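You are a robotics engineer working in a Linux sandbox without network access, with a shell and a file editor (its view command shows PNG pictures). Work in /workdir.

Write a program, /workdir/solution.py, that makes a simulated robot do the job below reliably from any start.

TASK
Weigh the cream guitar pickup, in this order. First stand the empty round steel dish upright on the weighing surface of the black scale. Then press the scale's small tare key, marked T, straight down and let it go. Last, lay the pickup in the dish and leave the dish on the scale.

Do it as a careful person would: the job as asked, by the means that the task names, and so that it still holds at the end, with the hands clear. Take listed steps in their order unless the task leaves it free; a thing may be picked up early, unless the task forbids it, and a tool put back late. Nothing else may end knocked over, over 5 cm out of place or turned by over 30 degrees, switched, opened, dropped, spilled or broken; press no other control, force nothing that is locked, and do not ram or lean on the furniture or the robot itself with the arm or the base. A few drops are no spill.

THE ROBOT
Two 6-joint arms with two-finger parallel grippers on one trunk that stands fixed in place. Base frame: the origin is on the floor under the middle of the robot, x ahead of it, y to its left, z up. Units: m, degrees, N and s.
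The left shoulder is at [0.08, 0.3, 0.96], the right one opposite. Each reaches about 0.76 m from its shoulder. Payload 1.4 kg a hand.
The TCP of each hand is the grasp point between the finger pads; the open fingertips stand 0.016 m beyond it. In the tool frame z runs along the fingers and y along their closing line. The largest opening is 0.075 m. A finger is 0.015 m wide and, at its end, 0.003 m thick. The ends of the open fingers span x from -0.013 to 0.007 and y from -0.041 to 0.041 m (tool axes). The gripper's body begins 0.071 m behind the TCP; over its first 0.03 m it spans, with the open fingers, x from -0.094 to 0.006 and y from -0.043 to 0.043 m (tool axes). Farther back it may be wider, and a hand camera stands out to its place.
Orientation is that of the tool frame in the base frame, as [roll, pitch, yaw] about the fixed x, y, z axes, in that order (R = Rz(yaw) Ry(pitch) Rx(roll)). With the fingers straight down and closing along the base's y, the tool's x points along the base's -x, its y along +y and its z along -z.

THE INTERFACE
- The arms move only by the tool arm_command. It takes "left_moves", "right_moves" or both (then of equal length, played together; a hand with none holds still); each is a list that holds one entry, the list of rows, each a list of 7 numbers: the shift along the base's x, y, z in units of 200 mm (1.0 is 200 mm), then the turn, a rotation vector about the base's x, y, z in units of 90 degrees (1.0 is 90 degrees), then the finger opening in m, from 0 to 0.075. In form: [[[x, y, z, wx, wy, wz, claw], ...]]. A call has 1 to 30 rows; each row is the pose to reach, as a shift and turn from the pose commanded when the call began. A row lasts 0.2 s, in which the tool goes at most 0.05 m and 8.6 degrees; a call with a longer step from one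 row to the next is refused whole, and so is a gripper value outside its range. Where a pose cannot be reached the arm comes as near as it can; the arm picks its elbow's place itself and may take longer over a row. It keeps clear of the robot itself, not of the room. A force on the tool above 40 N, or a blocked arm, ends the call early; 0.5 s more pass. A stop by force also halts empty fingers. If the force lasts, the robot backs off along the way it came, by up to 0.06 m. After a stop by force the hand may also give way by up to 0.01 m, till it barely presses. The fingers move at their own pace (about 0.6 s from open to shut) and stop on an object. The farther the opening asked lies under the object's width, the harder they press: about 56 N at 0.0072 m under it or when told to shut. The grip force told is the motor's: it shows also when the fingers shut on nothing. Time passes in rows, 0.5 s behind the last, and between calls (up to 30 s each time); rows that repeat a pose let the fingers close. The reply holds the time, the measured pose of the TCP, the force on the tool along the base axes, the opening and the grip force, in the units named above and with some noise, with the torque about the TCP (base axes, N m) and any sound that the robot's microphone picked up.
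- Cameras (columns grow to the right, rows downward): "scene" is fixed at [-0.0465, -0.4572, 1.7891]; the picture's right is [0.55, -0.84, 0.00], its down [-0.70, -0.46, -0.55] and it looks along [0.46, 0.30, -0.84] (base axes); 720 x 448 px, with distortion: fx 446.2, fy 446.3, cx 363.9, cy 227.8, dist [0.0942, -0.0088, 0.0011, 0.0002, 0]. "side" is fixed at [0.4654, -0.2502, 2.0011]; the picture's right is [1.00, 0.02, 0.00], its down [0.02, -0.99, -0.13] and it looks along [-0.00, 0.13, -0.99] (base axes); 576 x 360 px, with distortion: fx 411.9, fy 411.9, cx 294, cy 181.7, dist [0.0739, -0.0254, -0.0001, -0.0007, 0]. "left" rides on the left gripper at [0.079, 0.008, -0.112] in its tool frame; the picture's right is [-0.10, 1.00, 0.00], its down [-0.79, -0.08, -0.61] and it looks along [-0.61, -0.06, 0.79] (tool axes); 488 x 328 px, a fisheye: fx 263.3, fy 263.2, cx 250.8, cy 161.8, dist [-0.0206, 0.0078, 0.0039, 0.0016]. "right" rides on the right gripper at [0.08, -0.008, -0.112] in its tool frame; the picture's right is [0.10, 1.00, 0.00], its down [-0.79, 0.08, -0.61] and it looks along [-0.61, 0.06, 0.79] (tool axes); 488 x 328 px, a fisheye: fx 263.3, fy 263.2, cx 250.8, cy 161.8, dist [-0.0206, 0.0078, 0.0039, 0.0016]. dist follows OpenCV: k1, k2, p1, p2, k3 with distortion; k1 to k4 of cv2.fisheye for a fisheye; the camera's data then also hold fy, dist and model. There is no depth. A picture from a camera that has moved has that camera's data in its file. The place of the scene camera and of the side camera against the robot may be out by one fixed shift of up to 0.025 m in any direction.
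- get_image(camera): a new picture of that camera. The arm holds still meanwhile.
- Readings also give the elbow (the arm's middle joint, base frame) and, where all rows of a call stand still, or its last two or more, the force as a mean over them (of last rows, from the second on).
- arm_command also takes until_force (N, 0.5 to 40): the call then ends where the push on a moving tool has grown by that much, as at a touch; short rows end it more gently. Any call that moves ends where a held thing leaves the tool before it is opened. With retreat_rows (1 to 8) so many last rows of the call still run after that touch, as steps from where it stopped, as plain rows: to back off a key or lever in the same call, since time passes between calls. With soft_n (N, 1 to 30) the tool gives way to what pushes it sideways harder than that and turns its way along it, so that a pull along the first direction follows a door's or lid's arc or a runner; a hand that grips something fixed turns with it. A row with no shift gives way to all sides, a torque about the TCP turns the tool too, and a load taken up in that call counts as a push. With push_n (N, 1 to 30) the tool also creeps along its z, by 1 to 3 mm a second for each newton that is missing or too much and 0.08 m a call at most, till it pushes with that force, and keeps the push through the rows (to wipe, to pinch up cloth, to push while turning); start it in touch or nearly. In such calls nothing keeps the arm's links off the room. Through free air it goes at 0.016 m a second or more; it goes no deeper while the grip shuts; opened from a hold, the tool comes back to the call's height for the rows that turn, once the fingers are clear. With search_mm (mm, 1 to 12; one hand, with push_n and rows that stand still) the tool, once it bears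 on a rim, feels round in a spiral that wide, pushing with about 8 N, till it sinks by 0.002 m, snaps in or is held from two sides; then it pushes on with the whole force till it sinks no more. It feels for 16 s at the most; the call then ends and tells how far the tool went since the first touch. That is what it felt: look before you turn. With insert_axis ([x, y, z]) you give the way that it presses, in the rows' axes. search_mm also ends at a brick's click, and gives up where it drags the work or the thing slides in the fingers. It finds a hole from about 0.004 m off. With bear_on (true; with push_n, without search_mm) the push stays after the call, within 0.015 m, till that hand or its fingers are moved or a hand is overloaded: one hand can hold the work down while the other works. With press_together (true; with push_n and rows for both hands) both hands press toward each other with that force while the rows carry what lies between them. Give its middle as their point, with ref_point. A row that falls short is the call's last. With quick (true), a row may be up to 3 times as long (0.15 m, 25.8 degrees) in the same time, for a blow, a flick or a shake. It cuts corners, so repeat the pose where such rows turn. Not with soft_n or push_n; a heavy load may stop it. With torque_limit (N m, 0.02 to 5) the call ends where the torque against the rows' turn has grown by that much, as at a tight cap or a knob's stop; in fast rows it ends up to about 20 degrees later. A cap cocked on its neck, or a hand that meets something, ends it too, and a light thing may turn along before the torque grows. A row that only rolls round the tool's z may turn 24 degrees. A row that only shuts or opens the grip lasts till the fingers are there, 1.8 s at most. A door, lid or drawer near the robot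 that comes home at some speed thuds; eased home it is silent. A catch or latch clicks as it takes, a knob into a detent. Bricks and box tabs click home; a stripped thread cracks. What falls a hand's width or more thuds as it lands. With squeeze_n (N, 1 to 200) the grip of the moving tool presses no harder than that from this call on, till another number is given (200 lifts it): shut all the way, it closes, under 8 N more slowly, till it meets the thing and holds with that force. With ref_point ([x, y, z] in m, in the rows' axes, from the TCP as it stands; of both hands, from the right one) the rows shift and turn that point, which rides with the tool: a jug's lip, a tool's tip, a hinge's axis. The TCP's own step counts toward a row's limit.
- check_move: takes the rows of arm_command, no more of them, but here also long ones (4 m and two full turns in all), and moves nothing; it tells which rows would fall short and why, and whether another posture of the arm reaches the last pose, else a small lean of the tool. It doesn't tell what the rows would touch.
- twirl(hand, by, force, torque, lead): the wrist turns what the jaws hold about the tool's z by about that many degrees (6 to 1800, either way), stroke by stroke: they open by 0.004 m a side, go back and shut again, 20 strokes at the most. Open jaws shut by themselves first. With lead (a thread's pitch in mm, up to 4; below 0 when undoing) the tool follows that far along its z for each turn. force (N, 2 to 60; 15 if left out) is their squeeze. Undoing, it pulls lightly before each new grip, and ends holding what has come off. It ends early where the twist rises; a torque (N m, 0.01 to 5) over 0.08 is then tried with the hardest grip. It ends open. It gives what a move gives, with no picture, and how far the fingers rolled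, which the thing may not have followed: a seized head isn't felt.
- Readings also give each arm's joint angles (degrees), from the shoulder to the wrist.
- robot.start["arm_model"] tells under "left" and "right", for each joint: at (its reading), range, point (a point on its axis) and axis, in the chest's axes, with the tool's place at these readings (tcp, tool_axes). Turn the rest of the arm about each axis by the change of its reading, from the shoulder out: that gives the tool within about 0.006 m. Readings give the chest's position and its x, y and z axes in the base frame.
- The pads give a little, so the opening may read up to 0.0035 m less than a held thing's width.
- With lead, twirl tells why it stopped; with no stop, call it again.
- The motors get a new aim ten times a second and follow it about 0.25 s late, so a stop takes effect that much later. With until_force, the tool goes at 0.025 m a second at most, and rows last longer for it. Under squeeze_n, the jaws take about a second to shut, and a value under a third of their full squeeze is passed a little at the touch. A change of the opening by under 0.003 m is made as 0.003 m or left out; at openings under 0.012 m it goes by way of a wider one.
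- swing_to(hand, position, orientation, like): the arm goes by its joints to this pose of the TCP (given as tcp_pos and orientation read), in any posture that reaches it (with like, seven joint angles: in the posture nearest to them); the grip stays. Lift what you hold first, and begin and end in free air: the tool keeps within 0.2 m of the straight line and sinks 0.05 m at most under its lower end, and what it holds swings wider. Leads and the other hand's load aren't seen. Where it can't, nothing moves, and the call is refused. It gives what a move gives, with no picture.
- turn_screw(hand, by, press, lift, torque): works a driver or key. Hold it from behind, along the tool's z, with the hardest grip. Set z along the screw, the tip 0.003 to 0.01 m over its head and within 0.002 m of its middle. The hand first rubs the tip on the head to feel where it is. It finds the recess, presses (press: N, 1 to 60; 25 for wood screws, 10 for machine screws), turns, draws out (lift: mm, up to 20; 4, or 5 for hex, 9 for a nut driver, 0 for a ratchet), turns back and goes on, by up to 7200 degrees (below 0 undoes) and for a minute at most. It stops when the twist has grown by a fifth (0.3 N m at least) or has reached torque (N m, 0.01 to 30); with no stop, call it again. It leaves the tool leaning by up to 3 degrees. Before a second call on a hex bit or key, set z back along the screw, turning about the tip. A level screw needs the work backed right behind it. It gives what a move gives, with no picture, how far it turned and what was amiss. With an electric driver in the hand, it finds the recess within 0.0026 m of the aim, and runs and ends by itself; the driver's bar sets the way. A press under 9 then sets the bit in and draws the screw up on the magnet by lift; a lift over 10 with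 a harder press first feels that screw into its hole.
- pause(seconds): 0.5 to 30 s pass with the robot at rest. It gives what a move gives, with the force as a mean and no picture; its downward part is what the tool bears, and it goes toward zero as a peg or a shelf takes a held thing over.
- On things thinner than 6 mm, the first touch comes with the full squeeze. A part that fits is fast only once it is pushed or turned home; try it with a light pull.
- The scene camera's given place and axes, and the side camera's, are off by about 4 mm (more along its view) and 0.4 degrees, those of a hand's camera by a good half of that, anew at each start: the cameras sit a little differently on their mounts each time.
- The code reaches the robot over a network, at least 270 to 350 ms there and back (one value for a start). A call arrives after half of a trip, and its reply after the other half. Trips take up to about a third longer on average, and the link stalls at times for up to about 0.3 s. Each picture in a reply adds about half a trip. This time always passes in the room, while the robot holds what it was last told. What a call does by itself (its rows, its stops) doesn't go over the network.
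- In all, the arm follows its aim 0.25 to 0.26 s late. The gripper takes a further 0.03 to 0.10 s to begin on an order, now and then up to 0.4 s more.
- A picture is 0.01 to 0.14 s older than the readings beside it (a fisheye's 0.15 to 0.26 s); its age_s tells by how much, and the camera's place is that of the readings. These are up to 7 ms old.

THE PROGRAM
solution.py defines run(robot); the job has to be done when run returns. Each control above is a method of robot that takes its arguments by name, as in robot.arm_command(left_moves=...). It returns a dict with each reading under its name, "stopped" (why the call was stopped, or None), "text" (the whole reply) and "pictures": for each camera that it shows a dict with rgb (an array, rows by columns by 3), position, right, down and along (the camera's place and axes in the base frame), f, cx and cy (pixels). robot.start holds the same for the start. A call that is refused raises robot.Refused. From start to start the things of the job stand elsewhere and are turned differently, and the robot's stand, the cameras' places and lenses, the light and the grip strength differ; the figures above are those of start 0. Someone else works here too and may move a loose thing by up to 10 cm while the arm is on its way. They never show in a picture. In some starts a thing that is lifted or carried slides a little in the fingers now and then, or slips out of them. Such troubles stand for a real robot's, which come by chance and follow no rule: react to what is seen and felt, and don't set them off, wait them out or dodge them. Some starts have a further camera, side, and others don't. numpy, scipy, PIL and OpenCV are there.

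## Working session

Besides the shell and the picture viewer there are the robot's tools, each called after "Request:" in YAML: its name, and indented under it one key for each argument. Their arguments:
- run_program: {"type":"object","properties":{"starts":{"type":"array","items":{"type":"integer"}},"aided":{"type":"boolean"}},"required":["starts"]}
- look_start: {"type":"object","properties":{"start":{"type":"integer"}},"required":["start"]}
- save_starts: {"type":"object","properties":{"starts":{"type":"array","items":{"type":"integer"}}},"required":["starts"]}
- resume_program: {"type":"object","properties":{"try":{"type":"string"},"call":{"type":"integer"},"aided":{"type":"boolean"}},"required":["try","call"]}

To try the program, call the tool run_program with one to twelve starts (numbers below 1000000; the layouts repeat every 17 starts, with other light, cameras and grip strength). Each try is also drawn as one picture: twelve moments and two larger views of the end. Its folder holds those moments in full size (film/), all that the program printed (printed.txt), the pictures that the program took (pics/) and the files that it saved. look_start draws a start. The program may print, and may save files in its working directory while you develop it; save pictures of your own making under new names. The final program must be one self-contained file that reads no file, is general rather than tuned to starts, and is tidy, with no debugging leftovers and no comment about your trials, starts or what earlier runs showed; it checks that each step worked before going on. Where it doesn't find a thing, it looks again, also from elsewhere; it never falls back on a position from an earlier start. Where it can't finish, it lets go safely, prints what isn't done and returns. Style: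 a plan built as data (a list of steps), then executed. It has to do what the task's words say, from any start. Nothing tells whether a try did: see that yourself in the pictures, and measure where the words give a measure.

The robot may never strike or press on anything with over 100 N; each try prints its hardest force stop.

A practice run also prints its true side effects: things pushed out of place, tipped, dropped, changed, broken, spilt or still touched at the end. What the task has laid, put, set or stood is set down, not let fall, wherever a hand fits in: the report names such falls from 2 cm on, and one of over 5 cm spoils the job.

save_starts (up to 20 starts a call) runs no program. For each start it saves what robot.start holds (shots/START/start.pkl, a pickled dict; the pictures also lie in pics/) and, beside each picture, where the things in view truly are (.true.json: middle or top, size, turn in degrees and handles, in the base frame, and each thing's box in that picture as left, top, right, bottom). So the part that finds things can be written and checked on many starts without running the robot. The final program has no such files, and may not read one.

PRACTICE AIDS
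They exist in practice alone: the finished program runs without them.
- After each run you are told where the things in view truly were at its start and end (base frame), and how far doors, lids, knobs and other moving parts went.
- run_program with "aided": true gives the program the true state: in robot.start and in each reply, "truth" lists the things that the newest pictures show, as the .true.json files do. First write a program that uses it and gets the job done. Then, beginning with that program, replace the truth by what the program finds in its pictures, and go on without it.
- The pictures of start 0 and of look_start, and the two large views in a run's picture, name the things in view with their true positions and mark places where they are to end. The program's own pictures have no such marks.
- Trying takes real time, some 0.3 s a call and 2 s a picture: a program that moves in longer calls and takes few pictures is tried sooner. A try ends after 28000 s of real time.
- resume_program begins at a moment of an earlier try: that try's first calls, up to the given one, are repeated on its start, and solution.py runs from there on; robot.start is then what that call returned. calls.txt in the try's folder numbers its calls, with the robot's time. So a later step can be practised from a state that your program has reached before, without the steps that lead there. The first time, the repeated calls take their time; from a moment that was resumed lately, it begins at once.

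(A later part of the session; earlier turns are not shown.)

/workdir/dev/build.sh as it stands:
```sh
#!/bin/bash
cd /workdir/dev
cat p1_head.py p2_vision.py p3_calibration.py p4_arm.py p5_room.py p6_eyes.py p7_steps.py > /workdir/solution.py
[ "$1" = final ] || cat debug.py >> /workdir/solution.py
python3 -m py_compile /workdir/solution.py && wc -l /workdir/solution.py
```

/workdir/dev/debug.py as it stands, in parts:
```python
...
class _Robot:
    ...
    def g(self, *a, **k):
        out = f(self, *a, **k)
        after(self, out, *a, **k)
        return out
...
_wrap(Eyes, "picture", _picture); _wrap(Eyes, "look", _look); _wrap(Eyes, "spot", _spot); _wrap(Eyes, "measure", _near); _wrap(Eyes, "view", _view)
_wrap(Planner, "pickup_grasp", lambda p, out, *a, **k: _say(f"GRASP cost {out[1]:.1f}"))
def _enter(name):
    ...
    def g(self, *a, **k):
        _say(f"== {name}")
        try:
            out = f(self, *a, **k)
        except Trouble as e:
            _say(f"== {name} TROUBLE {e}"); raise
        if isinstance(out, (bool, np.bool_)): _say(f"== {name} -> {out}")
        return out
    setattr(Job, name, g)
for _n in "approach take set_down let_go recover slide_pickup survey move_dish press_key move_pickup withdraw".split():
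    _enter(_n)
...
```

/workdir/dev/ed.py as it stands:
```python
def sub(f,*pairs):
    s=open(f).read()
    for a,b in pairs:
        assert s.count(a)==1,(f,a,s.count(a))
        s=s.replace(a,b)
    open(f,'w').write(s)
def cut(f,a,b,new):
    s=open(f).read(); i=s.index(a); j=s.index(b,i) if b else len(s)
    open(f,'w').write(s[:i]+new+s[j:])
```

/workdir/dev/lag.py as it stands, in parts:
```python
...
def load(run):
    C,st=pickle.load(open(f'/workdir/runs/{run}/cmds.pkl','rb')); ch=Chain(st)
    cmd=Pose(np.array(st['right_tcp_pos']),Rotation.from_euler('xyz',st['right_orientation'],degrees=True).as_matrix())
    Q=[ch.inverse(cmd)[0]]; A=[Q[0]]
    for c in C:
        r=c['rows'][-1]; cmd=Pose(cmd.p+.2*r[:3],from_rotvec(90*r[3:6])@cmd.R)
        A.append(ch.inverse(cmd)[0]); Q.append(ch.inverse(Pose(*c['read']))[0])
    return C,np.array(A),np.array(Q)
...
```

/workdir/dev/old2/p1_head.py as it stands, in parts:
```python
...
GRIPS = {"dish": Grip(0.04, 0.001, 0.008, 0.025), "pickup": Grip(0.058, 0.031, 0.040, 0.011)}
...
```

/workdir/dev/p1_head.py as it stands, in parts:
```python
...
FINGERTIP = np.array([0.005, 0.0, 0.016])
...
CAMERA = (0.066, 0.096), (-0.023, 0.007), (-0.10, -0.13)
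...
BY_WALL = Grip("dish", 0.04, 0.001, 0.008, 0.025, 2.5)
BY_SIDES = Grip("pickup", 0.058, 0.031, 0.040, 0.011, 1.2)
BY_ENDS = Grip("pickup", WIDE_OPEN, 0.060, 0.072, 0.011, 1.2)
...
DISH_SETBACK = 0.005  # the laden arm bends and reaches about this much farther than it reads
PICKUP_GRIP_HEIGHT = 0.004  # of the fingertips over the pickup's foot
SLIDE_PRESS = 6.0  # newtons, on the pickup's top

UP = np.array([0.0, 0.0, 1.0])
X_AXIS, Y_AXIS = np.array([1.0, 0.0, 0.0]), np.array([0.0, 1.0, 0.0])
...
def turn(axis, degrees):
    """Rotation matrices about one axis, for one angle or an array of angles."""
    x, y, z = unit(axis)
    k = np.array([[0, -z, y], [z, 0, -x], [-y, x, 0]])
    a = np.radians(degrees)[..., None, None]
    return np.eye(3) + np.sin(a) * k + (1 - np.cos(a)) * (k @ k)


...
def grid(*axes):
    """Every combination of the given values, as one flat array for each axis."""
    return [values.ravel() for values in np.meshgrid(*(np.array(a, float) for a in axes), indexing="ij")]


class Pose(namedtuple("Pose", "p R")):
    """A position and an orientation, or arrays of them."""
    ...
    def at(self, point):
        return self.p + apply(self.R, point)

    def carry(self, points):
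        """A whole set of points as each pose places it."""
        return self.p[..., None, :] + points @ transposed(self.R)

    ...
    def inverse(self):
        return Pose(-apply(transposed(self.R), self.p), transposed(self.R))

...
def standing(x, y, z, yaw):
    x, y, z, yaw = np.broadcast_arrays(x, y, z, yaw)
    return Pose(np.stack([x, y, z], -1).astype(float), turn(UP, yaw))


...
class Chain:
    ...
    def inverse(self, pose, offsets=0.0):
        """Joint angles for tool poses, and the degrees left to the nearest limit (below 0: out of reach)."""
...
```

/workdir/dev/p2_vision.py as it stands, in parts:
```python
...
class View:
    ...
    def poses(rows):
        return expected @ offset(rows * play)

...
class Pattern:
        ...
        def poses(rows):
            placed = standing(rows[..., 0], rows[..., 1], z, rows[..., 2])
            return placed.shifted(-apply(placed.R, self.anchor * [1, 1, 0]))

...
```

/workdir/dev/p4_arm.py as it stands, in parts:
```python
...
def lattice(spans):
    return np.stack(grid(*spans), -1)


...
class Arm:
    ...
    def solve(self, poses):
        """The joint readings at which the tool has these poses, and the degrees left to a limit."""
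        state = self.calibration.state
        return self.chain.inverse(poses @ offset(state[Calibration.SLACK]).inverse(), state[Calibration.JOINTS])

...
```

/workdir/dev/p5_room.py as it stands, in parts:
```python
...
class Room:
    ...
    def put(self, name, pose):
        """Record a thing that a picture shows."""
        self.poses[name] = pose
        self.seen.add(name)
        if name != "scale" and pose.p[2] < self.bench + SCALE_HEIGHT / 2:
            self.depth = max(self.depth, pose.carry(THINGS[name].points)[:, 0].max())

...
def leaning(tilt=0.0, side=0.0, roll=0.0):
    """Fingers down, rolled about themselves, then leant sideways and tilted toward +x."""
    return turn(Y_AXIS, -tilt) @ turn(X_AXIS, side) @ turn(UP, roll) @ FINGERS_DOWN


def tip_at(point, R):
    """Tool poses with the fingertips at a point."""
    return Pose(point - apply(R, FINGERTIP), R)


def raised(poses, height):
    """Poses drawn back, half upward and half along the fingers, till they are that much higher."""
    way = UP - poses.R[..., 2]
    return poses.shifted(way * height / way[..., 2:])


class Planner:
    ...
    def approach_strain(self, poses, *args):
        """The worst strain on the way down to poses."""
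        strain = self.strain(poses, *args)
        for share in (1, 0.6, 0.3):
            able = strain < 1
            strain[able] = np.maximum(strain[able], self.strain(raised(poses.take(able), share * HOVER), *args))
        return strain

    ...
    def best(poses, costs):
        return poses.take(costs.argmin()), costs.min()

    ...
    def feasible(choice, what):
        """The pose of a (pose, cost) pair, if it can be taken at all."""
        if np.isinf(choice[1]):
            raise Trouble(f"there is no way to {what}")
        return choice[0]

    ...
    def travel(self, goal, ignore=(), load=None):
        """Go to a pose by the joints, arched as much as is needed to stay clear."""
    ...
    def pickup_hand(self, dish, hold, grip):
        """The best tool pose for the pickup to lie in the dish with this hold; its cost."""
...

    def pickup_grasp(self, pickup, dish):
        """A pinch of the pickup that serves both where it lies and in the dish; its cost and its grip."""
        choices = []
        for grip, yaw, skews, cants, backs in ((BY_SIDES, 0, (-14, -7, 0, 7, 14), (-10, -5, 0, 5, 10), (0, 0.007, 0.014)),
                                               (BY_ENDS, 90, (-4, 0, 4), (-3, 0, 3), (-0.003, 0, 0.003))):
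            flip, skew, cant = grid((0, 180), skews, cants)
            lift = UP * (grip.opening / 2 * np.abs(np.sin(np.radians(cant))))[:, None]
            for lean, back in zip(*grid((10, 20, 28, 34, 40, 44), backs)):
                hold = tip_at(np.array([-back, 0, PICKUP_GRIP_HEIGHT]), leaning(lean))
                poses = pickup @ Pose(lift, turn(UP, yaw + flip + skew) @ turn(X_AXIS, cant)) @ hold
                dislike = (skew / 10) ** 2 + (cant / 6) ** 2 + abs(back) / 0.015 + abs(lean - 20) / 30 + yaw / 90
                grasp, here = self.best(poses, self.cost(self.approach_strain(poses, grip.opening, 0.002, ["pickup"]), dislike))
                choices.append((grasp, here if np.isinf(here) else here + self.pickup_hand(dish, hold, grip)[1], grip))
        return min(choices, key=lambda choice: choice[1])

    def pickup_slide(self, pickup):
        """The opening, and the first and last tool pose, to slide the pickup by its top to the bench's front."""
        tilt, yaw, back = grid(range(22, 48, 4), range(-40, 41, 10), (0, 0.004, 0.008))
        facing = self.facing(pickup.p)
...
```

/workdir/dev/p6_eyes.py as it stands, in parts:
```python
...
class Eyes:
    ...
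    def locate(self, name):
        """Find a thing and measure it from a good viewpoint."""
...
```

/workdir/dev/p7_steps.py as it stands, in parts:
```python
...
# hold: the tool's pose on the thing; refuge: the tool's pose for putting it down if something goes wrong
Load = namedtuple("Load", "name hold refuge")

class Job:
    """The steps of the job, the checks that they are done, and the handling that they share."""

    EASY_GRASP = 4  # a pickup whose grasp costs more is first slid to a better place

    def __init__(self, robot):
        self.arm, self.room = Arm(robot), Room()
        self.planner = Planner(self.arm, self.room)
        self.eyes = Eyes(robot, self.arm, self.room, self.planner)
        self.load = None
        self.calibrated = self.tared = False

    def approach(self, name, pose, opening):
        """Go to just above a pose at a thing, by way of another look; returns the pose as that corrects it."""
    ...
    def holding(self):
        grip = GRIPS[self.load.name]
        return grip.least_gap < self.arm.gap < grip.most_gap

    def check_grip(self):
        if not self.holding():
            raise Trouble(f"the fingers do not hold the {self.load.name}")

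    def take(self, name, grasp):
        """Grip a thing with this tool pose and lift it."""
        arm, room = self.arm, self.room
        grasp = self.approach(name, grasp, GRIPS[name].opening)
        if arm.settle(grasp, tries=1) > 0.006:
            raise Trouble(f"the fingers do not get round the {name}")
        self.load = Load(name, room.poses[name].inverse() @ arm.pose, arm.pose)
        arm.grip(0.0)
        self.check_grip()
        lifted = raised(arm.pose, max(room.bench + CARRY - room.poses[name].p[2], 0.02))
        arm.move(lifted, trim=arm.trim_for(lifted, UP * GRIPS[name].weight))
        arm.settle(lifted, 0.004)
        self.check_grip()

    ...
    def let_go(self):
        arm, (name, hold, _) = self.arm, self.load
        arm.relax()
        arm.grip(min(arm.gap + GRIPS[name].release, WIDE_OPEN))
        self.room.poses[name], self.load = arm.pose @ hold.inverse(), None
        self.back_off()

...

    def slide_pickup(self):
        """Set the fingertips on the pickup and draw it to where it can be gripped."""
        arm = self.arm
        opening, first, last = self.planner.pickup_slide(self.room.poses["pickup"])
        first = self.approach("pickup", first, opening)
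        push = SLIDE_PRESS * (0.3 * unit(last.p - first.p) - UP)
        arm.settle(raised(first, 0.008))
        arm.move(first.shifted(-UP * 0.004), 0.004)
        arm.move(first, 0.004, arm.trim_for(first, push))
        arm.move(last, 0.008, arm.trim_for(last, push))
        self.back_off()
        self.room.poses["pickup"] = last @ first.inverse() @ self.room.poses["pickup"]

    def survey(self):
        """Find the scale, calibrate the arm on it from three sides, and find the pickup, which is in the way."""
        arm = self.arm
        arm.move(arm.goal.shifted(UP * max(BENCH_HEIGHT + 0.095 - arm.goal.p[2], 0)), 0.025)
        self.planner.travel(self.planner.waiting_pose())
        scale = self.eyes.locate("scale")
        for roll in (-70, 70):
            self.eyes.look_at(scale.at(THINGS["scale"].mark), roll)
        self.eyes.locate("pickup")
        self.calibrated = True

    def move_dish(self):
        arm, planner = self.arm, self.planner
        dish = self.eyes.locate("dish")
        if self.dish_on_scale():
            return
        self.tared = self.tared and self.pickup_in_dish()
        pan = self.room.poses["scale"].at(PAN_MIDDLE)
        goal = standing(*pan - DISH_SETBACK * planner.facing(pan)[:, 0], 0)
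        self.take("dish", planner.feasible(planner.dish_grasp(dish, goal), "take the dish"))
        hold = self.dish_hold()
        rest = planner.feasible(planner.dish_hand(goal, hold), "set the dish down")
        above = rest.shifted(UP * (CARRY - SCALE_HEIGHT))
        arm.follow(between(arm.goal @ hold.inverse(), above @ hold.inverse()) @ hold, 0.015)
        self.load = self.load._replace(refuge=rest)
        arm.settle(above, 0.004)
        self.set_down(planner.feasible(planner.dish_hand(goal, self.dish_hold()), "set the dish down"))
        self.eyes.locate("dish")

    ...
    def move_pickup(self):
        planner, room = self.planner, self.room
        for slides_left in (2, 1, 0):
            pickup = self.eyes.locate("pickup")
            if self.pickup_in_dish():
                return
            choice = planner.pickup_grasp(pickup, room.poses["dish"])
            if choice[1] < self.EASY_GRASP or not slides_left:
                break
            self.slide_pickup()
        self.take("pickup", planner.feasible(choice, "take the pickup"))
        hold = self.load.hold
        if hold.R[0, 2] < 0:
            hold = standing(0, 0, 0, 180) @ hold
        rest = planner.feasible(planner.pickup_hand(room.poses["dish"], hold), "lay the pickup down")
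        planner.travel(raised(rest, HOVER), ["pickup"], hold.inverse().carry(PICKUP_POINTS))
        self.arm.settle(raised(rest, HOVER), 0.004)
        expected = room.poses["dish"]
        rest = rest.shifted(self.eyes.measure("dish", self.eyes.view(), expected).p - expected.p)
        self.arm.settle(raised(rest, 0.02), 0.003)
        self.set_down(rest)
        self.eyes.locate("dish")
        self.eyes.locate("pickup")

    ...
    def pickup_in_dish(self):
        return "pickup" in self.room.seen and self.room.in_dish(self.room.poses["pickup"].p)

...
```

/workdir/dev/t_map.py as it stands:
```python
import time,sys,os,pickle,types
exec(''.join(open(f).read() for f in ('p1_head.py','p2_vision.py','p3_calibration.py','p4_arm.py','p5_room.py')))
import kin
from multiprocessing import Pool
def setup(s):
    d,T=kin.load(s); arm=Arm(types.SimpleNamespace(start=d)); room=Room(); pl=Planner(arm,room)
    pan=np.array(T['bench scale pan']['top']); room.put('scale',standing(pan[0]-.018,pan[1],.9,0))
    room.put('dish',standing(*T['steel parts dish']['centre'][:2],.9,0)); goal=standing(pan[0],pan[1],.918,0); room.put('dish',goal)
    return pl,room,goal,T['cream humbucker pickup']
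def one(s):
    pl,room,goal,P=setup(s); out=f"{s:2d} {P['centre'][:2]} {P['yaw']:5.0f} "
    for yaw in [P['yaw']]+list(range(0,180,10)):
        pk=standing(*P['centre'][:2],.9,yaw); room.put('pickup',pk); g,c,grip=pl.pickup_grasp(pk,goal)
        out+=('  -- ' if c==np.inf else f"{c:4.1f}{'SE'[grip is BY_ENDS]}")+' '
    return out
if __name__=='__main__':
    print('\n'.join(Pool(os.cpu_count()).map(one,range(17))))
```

```bash
cd /workdir/dev; cat > /tmp/e4.py <<'E'
import sys; sys.path.insert(0,'/workdir/dev')
from ed import *
sub('p1_head.py',("SLIDE_PRESS = 6.0  # newtons, on the pickup's top\n",""),
("PICKUP_GRIP_HEIGHT = 0.004  # of the fingertips over the pickup's foot\n",""))
cut('p5_room.py','    def pickup_grasp(',None,'''    def pickup_grasp(self, pickup, dish):
        """A pinch of the pickup that serves both where it lies and in the dish; its cost and its grip."""
        choices = []
        for grip, yaw, freedom, backs, height in ((BY_SIDES, 0, 1.0, (0, 0.007, 0.014), 0.004),
                                                  (BY_ENDS, 90, 0.4, (0.002, 0.006, 0.01), 0.006)):
            flip, skew, cant = grid((0, 180), *(np.linspace(-most, most, 5) * freedom for most in (16, 10)))
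            lift = UP * (height + grip.opening / 2 * np.abs(np.sin(np.radians(cant))))[:, None]
            frames = pickup @ Pose(lift, turn(UP, yaw + flip + skew) @ turn(X_AXIS, cant))
            awkward = ((skew / 10) ** 2 + (cant / 6) ** 2) / freedom + 1 - freedom
            for lean, back in zip(*grid((10, 20, 28, 34, 40, 44, 47), backs)):
                hold = tip_at(-back * X_AXIS, leaning(lean))
                strain = self.approach_strain(frames @ hold, grip.opening, 0.002, ["pickup"])
                grasp, cost = self.best(frames @ hold, self.cost(strain, awkward + back / 0.015 + abs(lean - 20) / 30))
                if cost < min((choice[1] for choice in choices), default=np.inf):
                    cost += self.pickup_hand(dish, pickup.inverse() @ grasp, grip)[1]
                choices.append((grasp, cost, grip))
        return min(choices, key=lambda choice: choice[1])
''')
sub('p7_steps.py',
('"name hold refuge")','"grip hold refuge")'),
('''    EASY_GRASP = 4  # a pickup whose grasp costs more is first slid to a better place

''',''),
('''        grip = GRIPS[self.load.name]
        return grip.least_gap < self.arm.gap < grip.most_gap''','''        return self.load.grip.least_gap < self.arm.gap < self.load.grip.most_gap'''),
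('{self.load.name}','{self.load.grip.name}'),
('def take(self, name, grasp):','def take(self, grip, grasp):'),
('''        arm, room = self.arm, self.room
        grasp = self.approach(name, grasp, GRIPS[name].opening)''','''        arm, room, name = self.arm, self.room, grip.name
        grasp = self.approach(name, grasp, grip.opening)'''),
('Load(name, room','Load(grip, room'),
('GRIPS[name].weight','grip.weight'),
('arm, (name, hold, _) =','arm, (grip, hold, _) ='),
('GRIPS[name].release','grip.release'),
('self.room.poses[name], self.load = arm.pose','self.room.poses[grip.name], self.load = arm.pose'),
('self.take("dish", ','self.take(BY_WALL, '))
cut('p7_steps.py','    def slide_pickup(','    def survey(','')
cut('p7_steps.py','        for slides_left in','        planner.travel(raised(rest','''        pickup = self.eyes.locate("pickup")
        if self.pickup_in_dish():
            return
        *choice, grip = planner.pickup_grasp(pickup, room.poses["dish"])
        self.take(grip, planner.feasible(choice, "take the pickup"))
        hold = self.load.hold
        rest = planner.feasible(planner.pickup_hand(room.poses["dish"], hold, grip), "lay the pickup down")
''')
sub('debug.py',("let_go recover slide_pickup survey","let_go recover survey"),('f"GRASP cost {out[1]:.1f}"','f"GRASP cost {out[1]:.1f} {out[2]}"'))
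E
python3 /tmp/e4.py; ./build.sh; cat > t_map2.py <<'E'
from t_map import *
np.set_printoptions(precision=1,suppress=True)
for s in map(int,sys.argv[1:]):
    pl,room,goal,P=setup(s); pk=standing(*P['centre'][:2],.9,P['yaw']); room.put('pickup',pk); t=time.time(); g,c,grip=pl.pickup_grasp(pk,goal); t=time.time()-t
    h=pk.inverse()@g; r,c2=pl.pickup_hand(goal,h,grip)
    print(s,f'{c:.1f} {c2:.1f}','SE'[grip is BY_ENDS],h.at(FINGERTIP)*1e3,f'lean {180-g.tilt:.0f}',pl.arm.solve(g),'low',g.carry(lattice(CAMERA))[:,2].min().round(3),f'{t:.1f}s')
E
python3 t_map2.py 0 1 2 3 6 13 14 15 16
```

```text
1382 /workdir/solution.py
0 1.9 0.0 E [0. 6. 6.] lean 47 (array([ 19.8,  50.3,  54.1,  38.8, 121.7,  35.1]), np.float64(8.786870631098992)) low 0.919 1.2s
1 1.6 0.0 E [-0.  2.  6.] lean 47 (array([ 8.2, 51.1, 54.7, 27.2, 90.2,  0.1]), np.float64(8.991679822882437)) low 0.919 0.9s
2 2.2 0.0 E [ -0. -10.   6.] lean 47 (array([ -6.6,  31.2,  86.9,  22.8,  61.6, -30.3]), np.float64(19.702425318165382)) low 0.919 1.7s
3 1.6 0.0 E [-0.  2.  6.] lean 47 (array([ 12.3,  16.4, 109.8,   6.8,  88.7,  -1.2]), np.float64(27.34638332972275)) low 0.919 1.4s
6 2.2 0.0 E [ 0.3 -6.   6. ] lean 47 (array([ 15.9,  58.1,  41.4,  35.9, 106.4,  15.9]), np.float64(4.540853355046754)) low 0.919 0.8s
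13 4.1 0.0 S [-13.9  -1.9   6.5] lean 47 (array([ 19.9,  56. ,  44.2,  39.8, 117.7,  35.9]), np.float64(5.4842476620113985)) low 0.917 0.9s
14 1.4 0.0 E [ 0. -2.  6.] lean 40 (array([ 7.5, 40.7, 69. , 30.3, 92.9,  3.4]), np.float64(13.754845648891854)) low 0.936 0.6s
15 1.5 0.0 S [ 0. -0.  4.] lean 47 (array([13. , 58.5, 41.5, 33.1, 90. , -0. ]), np.float64(4.570229845472444)) low 0.917 0.6s
16 2.6 1.0 E [-0.  2.  6.] lean 47 (array([ 1.6, 50.9, 55.1, 27. , 91.2,  1.1]), np.float64(9.112355537973741)) low 0.919 0.4s
```

Request:
run_program:
  starts: [16,6,2]
  aided: true

```text
start 16: the program ran to its end; ended at 184 s after 86 calls; force stops 0; side effects: none; picture: runs/013_start16/film.png
truly, at the start (base frame, m): steel parts dish middle [0.57, -0.362, 0.921], turned -96.0 degrees; bench scale pan top [0.664, -0.02, 0.918], turned -90.0 degrees; bench scale tare button middle [0.56, -0.075, 0.919], slid to -0.0 (shut 0.0, open 0.002); cream humbucker pickup middle [0.693, -0.285, 0.909], turned 90.0 degrees; parts dish top [0.57, -0.362, 0.914], turned -96.0 degrees; bench scale middle [0.646, -0.02, 0.909], turned -90.0 degrees
truly, at the end (base frame, m): steel parts dish middle [0.663, -0.021, 0.939], turned -106.0 degrees; bench scale pan top [0.664, -0.02, 0.918], turned -90.0 degrees; bench scale tare button middle [0.56, -0.075, 0.919], slid to -0.0 (shut 0.0, open 0.002); cream humbucker pickup middle [0.665, -0.018, 0.941], turned 115.0 degrees; parts dish top [0.663, -0.021, 0.932], turned -106.0 degrees; amber control knob middle [0.795, -0.362, 0.993], turned -180.0 degrees; bench scale middle [0.646, -0.02, 0.909], turned -90.0 degrees; third second parts cabinet drawer middle [0.813, -0.361, 1.002], slid to 0.0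 (shut 0.0, open 0.125); second second parts cabinet drawer middle [0.813, -0.361, 1.075], slid to 0.0 (shut 0.0, open 0.125); third left parts cabinet drawer middle [0.813, -0.264, 1.002], slid to 0.0 (shut 0.0, open 0.125); second left parts cabinet drawer middle [0.813, -0.264, 1.075], slid to 0.0 (shut 0.0, open 0.125); bottom second parts cabinet drawer middle [0.813, -0.361, 0.929], slid to 0.0 (shut 0.0, open 0.125); third third parts cabinet drawer middle [0.813, -0.458, 1.002], slid to 0.0 (shut 0.0, open 0.125); second third parts cabinet drawer middle [0.813, -0.458, 1.075], slid to 0.0 (shut 0.0, open 0.125); top second parts cabinet drawer middle [0.813, -0.361, 1.148], slid to 0.0 (shut 0.0, open 0.125); bottom left parts cabinet drawer middle [0.813, -0.264, 0.929], slid to 0.0 (shut 0.0, open 0.125)
truly, parts that move: bench scale tare button slides from 0 (shut) to 2 (open) mm: -0 at the start, -0 to 2 on the way, -0 at the end; third second parts cabinet drawer slides from 0 (shut) to 125 (open) mm: 0 at the start, 0 to 0 on the way, 0 at the end; second second parts cabinet drawer slides from 0 (shut) to 125 (open) mm: 0 at the start, 0 to 0 on the way, 0 at the end; third left parts cabinet drawer slides from 0 (shut) to 125 (open) mm: 0 at the start, 0 to 0 on the way, 0 at the end; second left parts cabinet drawer slides from 0 (shut) to 125 (open) mm: 0 at the start, 0 to 0 on the way, 0 at the end; bottom second parts cabinet drawer slides from 0 (shut) to 125 (open) mm: 0 at the start, 0 to 0 on the way, 0 at the end; third third parts cabinet drawer slides from 0 (shut) to 125 (open) mm: 0 at the start, 0 to 0 on the way, 0 at the end; bottom left parts cabinet drawer slides from 0 (shut) to 125 (open) mm: 0 at the start, 0 to 0 on the way,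 0 at the end
Trying to lay the pickup in the dish: the pickup is not where it was.
Done: the pickup lies in the dish on the tared scale.

start 6: the program ran to its end; ended at 176 s after 82 calls; force stops 0; side effects: none; picture: runs/013_start6/film.png
truly, at the start (base frame, m): steel parts dish middle [0.628, -0.339, 0.921], turned -91.0 degrees; bench scale pan top [0.608, 0.014, 0.918], turned -90.0 degrees; bench scale tare button middle [0.504, -0.041, 0.919], slid to -0.0 (shut 0.0, open 0.002); cream humbucker pickup middle [0.692, -0.163, 0.909], turned -100.0 degrees; parts dish top [0.628, -0.339, 0.914], turned -91.0 degrees; bench scale middle [0.59, 0.014, 0.909], turned -90.0 degrees; bottom left parts cabinet drawer middle [0.813, -0.264, 0.929], slid to 0.0 (shut 0.0, open 0.125); bottom second parts cabinet drawer middle [0.813, -0.361, 0.929], slid to 0.0 (shut 0.0, open 0.125); third left parts cabinet drawer middle [0.813, -0.264, 1.002], slid to 0.0 (shut 0.0, open 0.125); third second parts cabinet drawer middle [0.813, -0.361, 1.002], slid to 0.0 (shut 0.0, open 0.125); right cupboard door middle [0.457, -0.425, 0.47], turned to 0.0 degrees (shut 0.0, open 105.0); tremolo spring middle [0.8, -0.482, 0.916], turned -171.0 degrees; spare bridge post middle [0.8, -0.459, 0.995], turned -171.0 degrees; tremolo spring middle [0.812, -0.458, 0.916], turned -180.0 degrees; bottom third parts cabinet drawer middle [0.813, -0.458, 0.929], slid to 0.0 (shut 0.0, open 0.125); spare bridge post middle [0.812, -0.435, 0.995], turned 180.0 degrees
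truly, at the end (base frame, m): steel parts dish middle [0.6, 0.012, 0.939], turned -46.0 degrees; bench scale pan top [0.608, 0.014, 0.918], turned -90.0 degrees; bench scale tare button middle [0.504, -0.041, 0.919], slid to -0.0 (shut 0.0, open 0.002); cream humbucker pickup middle [0.607, 0.017, 0.941], turned -64.0 degrees; parts dish top [0.6, 0.012, 0.932], turned -46.0 degrees; bench scale middle [0.59, 0.014, 0.909], turned -90.0 degrees; amber control knob middle [0.795, -0.362, 0.993], turned -180.0 degrees; third second parts cabinet drawer middle [0.813, -0.361, 1.002], slid to 0.0 (shut 0.0, open 0.125); second second parts cabinet drawer middle [0.813, -0.361, 1.075], slid to 0.0 (shut 0.0, open 0.125); third left parts cabinet drawer middle [0.813, -0.264, 1.002], slid to 0.0 (shut 0.0, open 0.125); bottom second parts cabinet drawer middle [0.813, -0.361, 0.929], slid to 0.0 (shut 0.0, open 0.125); third third parts cabinet drawer middle [0.813, -0.458, 1.002], slid to 0.0 (shut 0.0, open 0.125); second left parts cabinet drawer middle [0.813, -0.264, 1.075], slid to 0.0 (shut 0.0, open 0.125); second third parts cabinet drawer middle [0.813, -0.458, 1.075], slid to 0.0 (shut 0.0, open 0.125); top second parts cabinet drawer middle [0.813, -0.361, 1.148], slid to 0.0 (shut 0.0, open 0.125); bottom left parts cabinet drawer middle [0.813, -0.264, 0.929], slid to 0.0 (shut 0.0, open 0.125)
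truly, parts that move: bench scale tare button slides from 0 (shut) to 2 (open) mm: -0 at the start, -0 to 2 on the way, -0 at the end; bottom left parts cabinet drawer slides from 0 (shut) to 125 (open) mm: 0 at the start, 0 to 0 on the way, 0 at the end; bottom second parts cabinet drawer slides from 0 (shut) to 125 (open) mm: 0 at the start, 0 to 0 on the way, 0 at the end; third left parts cabinet drawer slides from 0 (shut) to 125 (open) mm: 0 at the start, 0 to 0 on the way, 0 at the end; third second parts cabinet drawer slides from 0 (shut) to 125 (open) mm: 0 at the start, 0 to 0 on the way, 0 at the end; right cupboard door turns from 0 (shut) to 105 (open) degrees: 0 at the start, 0 to 0 on the way, 0 at the end; bottom third parts cabinet drawer slides from 0 (shut) to 125 (open) mm: 0 at the start, 0 to 0 on the way, 0 at the end; second left parts cabinet drawer slides from 0 (shut) to 125 (open) mm: 0 at the start, 0 to 0 on the way, 0 at the end
Done: the pickup lies in the dish on the tared scale.

start 2: the program ran to its end; ended at 176 s after 79 calls; force stops 0; side effects: none; picture: runs/013_start2/film.png
truly, at the start (base frame, m): steel parts dish middle [0.537, -0.456, 0.921], turned 104.0 degrees; bench scale pan top [0.608, -0.138, 0.918], turned -90.0 degrees; bench scale tare button middle [0.504, -0.193, 0.919], slid to -0.0 (shut 0.0, open 0.002); cream humbucker pickup middle [0.596, -0.29, 0.909], turned -56.0 degrees; parts dish top [0.537, -0.456, 0.914], turned 104.0 degrees
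truly, at the end (base frame, m): steel parts dish middle [0.599, -0.143, 0.939], turned 143.0 degrees; bench scale pan top [0.608, -0.138, 0.918], turned -90.0 degrees; bench scale tare button middle [0.504, -0.193, 0.919], slid to -0.0 (shut 0.0, open 0.002); cream humbucker pickup middle [0.603, -0.142, 0.941], turned -73.0 degrees; parts dish top [0.599, -0.143, 0.932], turned 143.0 degrees; bench scale middle [0.59, -0.138, 0.909], turned -90.0 degrees; potentiometer middle [0.794, -0.362, 1.073], turned 180.0 degrees; potentiometer middle [0.794, -0.265, 1.073], turned 180.0 degrees; black control knob middle [0.794, -0.265, 0.993], turned -180.0 degrees; third second parts cabinet drawer middle [0.813, -0.361, 1.002], slid to 0.0 (shut 0.0, open 0.125); second second parts cabinet drawer middle [0.813, -0.361, 1.075], slid to 0.0 (shut 0.0, open 0.125); third left parts cabinet drawer middle [0.813, -0.264, 1.002], slid to 0.0 (shut 0.0, open 0.125); second left parts cabinet drawer middle [0.813, -0.264, 1.075], slid to 0.0 (shut 0.0, open 0.125); bottom second parts cabinet drawer middle [0.813, -0.361, 0.929], slid to 0.0 (shut 0.0, open 0.125); third third parts cabinet drawer middle [0.813, -0.458, 1.002], slid to 0.0 (shut 0.0, open 0.125); top second parts cabinet drawer middle [0.813, -0.361, 1.148], slid to 0.0 (shut 0.0, open 0.125)
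truly, parts that move: bench scale tare button slides from 0 (shut) to 2 (open) mm: -0 at the start, -0 to 2 on the way, -0 at the end; third second parts cabinet drawer slides from 0 (shut) to 125 (open) mm: 0 at the start, 0 to 0 on the way, 0 at the end; second second parts cabinet drawer slides from 0 (shut) to 125 (open) mm: 0 at the start, 0 to 0 on the way, 0 at the end; third left parts cabinet drawer slides from 0 (shut) to 125 (open) mm: 0 at the start, 0 to 0 on the way, 0 at the end; second left parts cabinet drawer slides from 0 (shut) to 125 (open) mm: 0 at the start, 0 to 0 on the way, 0 at the end; bottom second parts cabinet drawer slides from 0 (shut) to 125 (open) mm: 0 at the start, 0 to 0 on the way, 0 at the end; third third parts cabinet drawer slides from 0 (shut) to 125 (open) mm: 0 at the start, 0 to 0 on the way, 0 at the end; bottom left parts cabinet drawer slides from 0 (shut) to 125 (open) mm: 0 at the start, 0 to 0 on the way, 0 at the end
Trying to stand the dish on the scale: the dish is not where it was.
Done: the pickup lies in the dish on the tared scale.
```

```bash
cd /workdir/dev; sed -n '/== move_pickup/,$p' /workdir/runs/013_start16/dbg.txt | cut -c1-150; sed -n '/== move_dish/,/== press_key/p' /workdir/runs/013_start2/dbg.txt | cut -c1-150; sed -n '/== move_pickup/,/== set_down/p' /workdir/runs/013_start6/dbg.txt | cut -c1-150
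```

```text
== move_pickup
  #53 t124 n11 g[ 626.1 -280.5  987.1] e[-2.1 -1.1 -2.7] a0.7 F[-5.1  0.8 -1.5] gap 75.1/0   
LOOK #54 scale_seen False weight None q [ 0.  -0.7  0.7  0.2 -1.5  1.3] scale [642.8 -11.6 903.4] 0.6 slack [0. 0. 0.]
SPOT pickup [ 690.8 -277.2  903.4] 90.0 score 0.79 ERR [-1.9 -1.   0. ] yaw -0.6 true tilt 0
GRASP cost 2.6 Grip(name='pickup', opening=0.075, least_gap=0.06, most_gap=0.072, release=0.011, weight=1.2)
== take
== approach
  #55 t127 n2 g[ 658.8 -277.2  974. ] e[-2.  -0.4 -0.1] a0.4 F[-4.6 -0.5 -1. ] gap 75.1/0   
LOOK #56 scale_seen False weight None q [ 0.  -0.7  0.7  0.2 -1.5  1.3] scale [642.8 -11.6 903.4] 0.6 slack [0. 0. 0.]
== approach TROUBLE the pickup is not where it was
== take TROUBLE the pickup is not where it was
== move_pickup TROUBLE the pickup is not where it was
== recover
  #57 t129 n1 g[ 656.7 -277.6  973.9] e[ 0.5 -0.2  0.9] a0.3 F[ 2.4 -1.1  1.4] gap 75.1/0   
  #58 t132 n6 g[ 635.2 -277.6 1023.9] e[ 0.8  0.1 -5.3] a0.7 F[ 1.6 -0.1 -1.4] gap 75.1/0   
== move_pickup
  #59 t134 n2 g[ 627.  -279.5  987.1] e[1.1 1.2 3.8] a0.6 F[-4.   0.1 -0.9] gap 75.1/0   
LOOK #60 scale_seen False weight None q [ 0.  -0.7  0.7  0.2 -1.5  1.3] scale [642.8 -11.6 903.4] 0.6 slack [0. 0. 0.]
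SPOT pickup [ 634.3 -229.1  903.4] 93.4 score 0.79 ERR [-2.9 -2.3  0. ] yaw 0.7 true tilt 0
  #61 t137 n4 g[ 563.9 -238.8 1016.4] e[ 0.9 -0.2 -2. ] a0.3 F[5.8 0.7 1. ] gap 75.1/0   
LOOK #62 scale_seen True weight None q [-0.  -0.3  0.6 -0.1 -1.4  1.5] scale [644.6 -11.5 901.8] 0.4 slack [-0.4 -0.8  0.7]
SPOT pickup [ 638.4 -227.2  901.8] 94.2 score 0.79 ERR [ 0.6 -0.7  0. ] yaw 1.8 true tilt 0
GRASP cost 2.6 Grip(name='pickup', opening=0.075, least_gap=0.06, most_gap=0.072, release=0.011, weight=1.2)
== take
== approach
  #63 t140 n4 g[ 606.5 -229.5  972.3] e[ 1.4 -0.4 -2.1] a0.5 F[6.3 1.1 0.6] gap 75.1/0   
LOOK #64 scale_seen False weight None q [-0.  -0.3  0.6 -0.1 -1.4  1.5] scale [644.6 -11.5 901.8] 0.4 slack [0. 0. 0.]
MEASURE #64 pickup score 0.74 [ 634.8 -226.4  903.2] tilt 0.0 vs expected [-3.6  0.8  1.5] [ 0.   0.  -1.1] ERR [-3.   0.1  1.5] yaw 0.7 true tilt 0
  #65 t143 n4 g[ 615.  -227.4  945.8] e[-0.7  0.3 -0.9] a0.1 F[-3.8 -0.5  0.6] gap 75.1/0   
 settle 1.1 trim [0. 0. 0. 0. 0. 0.] q [ 8.3 33.6 78.9 20.5 95.3  2.1]
  #66 t145 n2 g[ 624.6 -226.9  923.8] e[-2.1 -0.9 -2.4] a0.8 F[-6.4 -1.1 -0.8] gap 75.1/0   
  #67 t146 n1 g[ 624.6 -226.9  923.8] e[2.5 1.  1.5] a0.8 F[4.1 0.6 0. ] gap 75.1/0   
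 settle 3.1 trim [ 0.1 -0.1  0.1 -0.8  0.1 -0. ] q [ 8.3 36.9 78.7 16.7 95.2  1.8]
  #68 t148 n3 g[ 624.6 -226.9  923.8] e[2.4 0.8 1.4] a0.7 F[2.6 1.4 0. ] gap 66.6/50   
  #69 t150 n5 g[ 610.  -227.1  963.7] e[-1.  -1.  -5.3] a0.7 F[-0.3 -1.6 -3.1] gap 66.6/51   
  #70 t152 n1 g[ 610.  -227.1  963.7] e[ 0.2 -0.7 -2.1] a0.4 F[ 2.2  0.2 -2.5] gap 66.6/50   
 settle 2.2 trim [ 0.  -0.5 -0.4 -0.6  0.   0. ] q [ 8.4 31.8 78.2 22.7 95.3  2. ]
  #71 t156 n14 g[ 627.   -31.2 1010.3] e[-3.6 -1.7 -0.5] a0.6 F[-3.5 -2.  -1.6] gap 66.6/51   
  #72 t157 n1 g[ 627.   -31.2 1010.3] e[-1.2 -2.  -0.8] a0.4 F[-7.6 -3.3 -3.4] gap 66.6/50   
 settle 2.4 trim [ 0.  -0.5 -0.4 -0.6  0.   0. ] q [25.3 46.6 46.4 33.5 91.6 -1.5]
MEASURE #73 dish score 0.60 [660.7 -10.6 921.8] tilt 1.1 vs expected [1.4 6.3 1. ] [ 0.7 -0.8  0. ] ERR [-1.2  1.5  2.1] yaw -74.4 true tilt 0
  #74 t160 n3 g[642.1 -18.4 981.3] e[-2.1 -1.6 -1.2] a0.7 F[-5.2 -3.  -1.1] gap 66.6/50   
 settle 2.9 trim [ 0.  -0.5 -0.4 -0.6  0.   0. ] q [25.8 52.7 42.  32.1 91.7 -1.4]
== set_down
  #75 t162 n3 g[647.6 -15.8 969.3] e[-2.  -0.6 -1.6] a0.7 F[-4.9 -2.9 -1.6] gap 66.6/50   
  #76 t164 n6 g[651.3 -14.1 961.3] e[-1.1 -0.7 -0.7] a0.5 F[2.4 1.1 0.3] gap 66.6/50   
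  #77 t166 n3 g[651.3 -14.1 957.3] e[1.7 0.  3.7] a0.8 F[7.3 3.7 2.6] gap 66.6/50   
== let_go
  #78 t167 n1 g[653.  -14.1 961. ] e[ 0.3 -0.5 -0.2] a0.0 F[-0.1  0.3 -0.3] gap 66.6/50   
  #79 t169 n3 g[653.  -14.1 961. ] e[ 0.2 -0.1 -0.2] a0.1 F[-2.2 -0.8 -0.1] gap 75.1/0   
  #80 t171 n1 g[653.2 -14.2 960.8] e[ 0.1 -0.4  0. ] a0.0 F[-1.6  0.4  0.6] gap 75.1/0   
  #81 t173 n6 g[ 629.9  -25.1 1010.8] e[ 0.1  0.3 -7. ] a0.6 F[4.9 1.6 0.3] gap 75.1/0   
  #82 t175 n3 g[ 571.2  -59.6 1025.5] e[ 1.5  0.9 -2.3] a0.2 F[8.3 4.1 3.3] gap 75.1/0   
LOOK #83 scale_seen True weight None q [ 0.  -0.4  0.7 -0.1 -1.4  1.6] scale [644.5 -11.6 901.7] 0.3 slack [ 0.8  0.8 -0.2]
SPOT dish [659.9 -15.8 919.7] 0.0 score 0.45 ERR [-1.6 -3.4  0. ] yaw -74.3 true tilt 0
  #84 t178 n1 g[ 575.1  -54.  1024.5] e[ 0.1 -0.8  2. ] a0.6 F[-5.9 -3.4 -2.5] gap 75.1/0   
LOOK #85 scale_seen False weight None q [ 0.  -0.4  0.7 -0.1 -1.4  1.6] scale [644.5 -11.6 901.7] 0.3 slack [0. 0. 0.]
SPOT pickup [664.   -8.1 933.7] 115.4 score 0.84 ERR [0.6 1.3 0. ] yaw 0.1 true tilt 0
== withdraw
  #86 t184 n15 g[ 400. -350. 1030.] e[ 1.2  0.7 -0.4] a0.4 F[3.7 1.  1.2] gap 75.1/0   
== move_dish
  #11 t40 n7 g[ 494.7 -445.   997.6] e[ 0.1 -0.2 -0.4] a0.1 F[-5.5  2.2 -2.9] gap 75.0/0   
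LOOK #12 scale_seen False weight None q [-0.1 -0.2  1.6  3.2 -0.1 -2.4] scale [ 574.5 -140.2  898.4] -1.1 slack [0. 0. 0.]
SPOT dish [ 518.6 -458.   898.4] 0.0 score 0.56 ERR [ 3.4 -0.9  0. ] yaw 77.1 true tilt 0
== take
== approach
  #13 t46 n19 g[ 450.9 -425.2  983.7] e[-0.1 -0.9  0.1] a0.2 F[ 4.6 -1.   0.9] gap 39.9/0   
LOOK #14 scale_seen False weight None q [-0.1 -0.2  1.6  3.2 -0.1 -2.4] scale [ 574.5 -140.2  898.4] -1.1 slack [0. 0. 0.]
== approach TROUBLE the dish is not where it was
== take TROUBLE the dish is not where it was
== move_dish TROUBLE the dish is not where it was
== recover
== move_dish
  #15 t52 n19 g[ 488.3 -445.8 1011.6] e[-0.1  0.7 -0.1] a0.1 F[-6.5  2.8 -3.3] gap 75.0/0   
LOOK #16 scale_seen False weight None q [-0.1 -0.2  1.6  3.2 -0.1 -2.4] scale [ 574.5 -140.2  898.4] -1.1 slack [0. 0. 0.]
SPOT dish [ 549.2 -508.   898.4] 0.0 score 0.55 ERR [ 2.9 -3.3  0. ] yaw 76.1 true tilt 0
  #17 t54 n2 g[ 492.2 -483.1 1029.8] e[-0.1  1.5 -2.8] a0.5 F[-3.2  2.1 -2.7] gap 75.0/0   
LOOK #18 scale_seen False weight None q [-0.1 -0.2  1.6  3.2 -0.1 -2.4] scale [ 574.5 -140.2  898.4] -1.1 slack [0. 0. 0.]
SPOT dish [ 551.4 -507.4  898.4] 0.0 score 0.59 ERR [ 5.1 -2.6  0. ] yaw 76.1 true tilt 0
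== take
== approach
  #19 t60 n19 g[ 486.  -470.1  983.7] e[ 0.9 -1.3  0.2] a0.3 F[ 2.2 -1.7  1. ] gap 39.9/0   
LOOK #20 scale_seen False weight None q [-0.1 -0.2  1.6  3.2 -0.1 -2.4] scale [ 574.5 -140.2  898.4] -1.1 slack [0. 0. 0.]
MEASURE #20 dish score 0.58 [ 550.9 -508.6  897. ] tilt 2.0 vs expected [-0.5 -1.1 -1.4] [-2.  -0.4  0. ] ERR [ 4.5 -3.  -1.4] yaw 76.1 true tilt 0
  #21 t63 n3 g[ 486.3 -475.6  952.9] e[-0.8  1.4 -0.6] a0.5 F[ 4.4 -0.9  1.5] gap 39.9/0   
 settle 1.7 trim [0. 0. 0. 0. 0. 0.] q [-19.4  29.2  73.6  59.3 112.5  95.8]
  #22 t65 n3 g[ 487.3 -480.6  930.9] e[-0.6  1.7 -0.4] a0.3 F[ 1.2 -0.1  1.3] gap 39.9/0   
 settle 1.8 trim [0. 0. 0. 0. 0. 0.] q [-19.9  29.3  78.5  53.2 112.3  94.8]
  #23 t67 n3 g[ 487.3 -480.6  930.9] e[2.9 1.9 0.5] a0.9 F[0.2 1.1 1.4] gap 4.3/57   
  #24 t69 n6 g[ 488.  -469.2  972.9] e[-6.3  2.9 -5.8] a2.5 F[ 0.4 -0.6 -6. ] gap 4.1/57   
  #25 t70 n1 g[ 488.  -469.2  972.9] e[-6.1  2.5 -6. ] a2.4 F[ 5.6 -1.3 -1.8] gap 4.1/57   
  #26 t72 n2 g[ 488.  -469.2  972.9] e[-1.1  0.7 -3.1] a0.7 F[ 1.7 -1.  -3.6] gap 4.1/57   
 settle 3.3 trim [ 0.1 -1.5 -0.4 -2.3  0.5  0.6] q [-18.7  28.6  70.6  62.4 112.4  95.8]
MEASURE #27 dish score 0.61 [ 551.8 -500.6  933.3] tilt 0.7 vs expected [ 0.6 -3.  -2.8] [ 1.7  1.  -0. ] ERR [ 9.6 -1.8 -0.2] yaw 80.4 true tilt 3
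  #28 t78 n23 g[ 518.  -162.8  974.3] e[-0.7  0.3  1.2] a0.7 F[-5.4 -3.3 -6.5] gap 4.1/57   
  #29 t80 n1 g[ 518.  -162.8  974.3] e[-1.3 -0.7  0.9] a0.2 F[-2.  -1.5 -3.5] gap 4.1/57   
 settle 1.7 trim [ 0.1 -1.5 -0.4 -2.3  0.5  0.6] q [ 18.8  31.5  65.2  62.3 110.9  90.6]
MEASURE #30 dish score 0.63 [ 582.4 -142.6  941.7] tilt 0.9 vs expected [-4.1  0.3  2.2] [ 0.1  1.  -0. ] ERR [0.4 2.7 2.2] yaw 53.6 true tilt 2
== set_down
  #31 t82 n3 g[ 519.5 -160.8  957. ] e[-2.4 -1.4 -2.6] a0.3 F[ 5.5  2.1 -1. ] gap 4.1/57   
  #32 t86 n13 g[ 521.1 -161.9  949. ] e[-4.  -1.3  0.9] a0.8 F[-5.9 -1.8 -0.1] gap 4.1/57   
  #33 t88 n2 g[ 521.1 -161.9  945. ] e[-4.1 -0.4  4.8] a0.8 F[-2.4  1.   3.7] gap 4.1/57   
== let_go
  #34 t89 n1 g[ 516.9 -162.3  949.9] e[-0.4 -0.   0.6] a0.1 F[ 0.2 -0.6 -0.2] gap 4.1/57   
  #35 t91 n3 g[ 516.9 -162.3  949.9] e[-0.3 -0.2  0.6] a0.1 F[-0.5  0.   0.7] gap 29.1/0   
  #36 t92 n1 g[ 516.7 -162.5  950.6] e[ 0.  -0.1  0.1] a0.0 F[-1.2 -0.4 -1.5] gap 29.1/0   
  #37 t95 n5 g[ 507.  -155.6 1000.6] e[ 0.2 -1.2 -0.1] a0.3 F[-0.8 -1.4 -3. ] gap 29.1/0   
  #38 t100 n18 g[ 535.1 -155.4 1023.1] e[ 0.2  1.1 -0.7] a0.1 F[-2.3  0.6  0. ] gap 75.0/0   
LOOK #39 scale_seen False weight None q [-0.1 -0.2  1.6  3.2 -0.1 -2.4] scale [ 574.5 -140.2  898.4] -1.1 slack [0. 0. 0.]
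SPOT dish [ 582.5 -144.5  916.4] 0.0 score 0.60 ERR [-0.8  0.8  0. ] yaw 38.1 true tilt 0
== press_key
== move_pickup
  #55 t124 n10 g[ 622.8 -171.6  985.7] e[ 2.8 -0.6 -0.9] a0.1 F[6.4 0.9 2.7] gap 75.0/0   
LOOK #56 scale_seen False weight None q [ 0.  -1.1  1.5  2.  -3.1 -1.5] scale [576.5  26.2 903.6] 0.6 slack [0. 0. 0.]
SPOT pickup [ 685.8 -150.   903.6] 81.3 score 0.72 ERR [ 5.4 -0.3  0. ] yaw 0.7 true tilt 0
GRASP cost 2.2 Grip(name='pickup', opening=0.075, least_gap=0.06, most_gap=0.072, release=0.011, weight=1.2)
== take
== approach
  #57 t128 n4 g[ 649.9 -146.5  974.1] e[-0.4 -1.1  1.8] a0.2 F[-8.1 -2.3 -1.4] gap 75.0/0   
LOOK #58 scale_seen False weight None q [ 0.  -1.1  1.5  2.  -3.1 -1.5] scale [576.5  26.2 903.6] 0.6 slack [0. 0. 0.]
MEASURE #58 pickup score 0.75 [ 678.9 -148.6  906.2] tilt 0.0 vs expected [-6.9  1.4  2.7] [ 0.   0.  -0.7] ERR [-1.5  1.2  2.7] yaw 0.1 true tilt 0
  #59 t131 n3 g[ 655.1 -146.   948.8] e[ 0.2 -0.3 -0.4] a0.3 F[1.7 0.1 1.1] gap 75.0/0   
 settle 0.6 trim [0. 0. 0. 0. 0. 0.] q [ 18.   52.9  45.3  35.2 110.5  18.2]
  #60 t132 n2 g[ 664.7 -147.   926.8] e[-2.   0.6  1.2] a0.2 F[-7.4 -2.9 -1.7] gap 75.0/0   
  #61 t134 n1 g[ 664.7 -147.   926.8] e[2.1 1.6 1.3] a0.4 F[-6.  -2.7 -0.9] gap 75.0/0   
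 settle 3.0 trim [-0.1  0.4 -0.3 -0.3 -0.1 -0.1] q [ 17.6  56.1  44.1  32.6 110.1  18.1]
  #62 t136 n3 g[ 664.7 -147.   926.8] e[2.5 1.5 1.4] a0.5 F[-7.3 -2.5 -0.1] gap 66.5/50   
  #63 t138 n6 g[ 650.9 -143.8  965.5] e[-0.4 -1.6 -5.7] a0.9 F[ 0.8  0.5 -3.3] gap 66.5/50   
  #64 t140 n1 g[ 650.9 -143.8  965.5] e[-0.5 -0.4 -4.8] a0.8 F[ 8.   1.8 -0.3] gap 66.5/50   
  #65 t141 n1 g[ 650.9 -143.8  965.5] e[-0.4 -0.6 -0.8] a0.2 F[7.9 2.6 0. ] gap 66.5/50   
 settle 1.1 trim [ 0.  -1.3  0.4 -1.3  0.1 -0.1] q [ 18.3  51.1  45.1  36.6 110.5  18.4]
  #66 t145 n14 g[ 560.7    0.9 1005.9] e[-1.8 -0.1  2.1] a0.2 F[6.  4.2 1.1] gap 66.5/50   
  #67 t147 n1 g[ 560.7    0.9 1005.9] e[-1.9 -1.8 -0.1] a0.2 F[-4.3 -2.2 -2.8] gap 66.5/50   
 settle 2.6 trim [ 0.  -1.3  0.4 -1.3  0.1 -0.1] q [30.9 40.  55.3 35.3 93.2  1.7]
MEASURE #68 dish score 0.55 [589.   25.4 918.3] tilt 1.5 vs expected [-2.1  8.6 -1.7] [-0.3  1.4  0. ] ERR [ 3.   1.1 -3.3] yaw 45.4 true tilt 0
  #69 t150 n4 g[569.9  16.2 974.2] e[ 0.2 -1.   8.2] a1.1 F[ 0.7 -0.7  0.5] gap 66.5/50   
  #70 t151 n1 g[569.9  16.2 974.2] e[-2.3 -1.3 -1.3] a0.6 F[-2.  -1.5 -1.6] gap 66.5/50   
 settle 2.9 trim [ 0.1 -0.2 -0.4 -0.7 -0.  -0. ] q [31.9 44.3 55.3 31.3 93.7  2.5]
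== set_down
```

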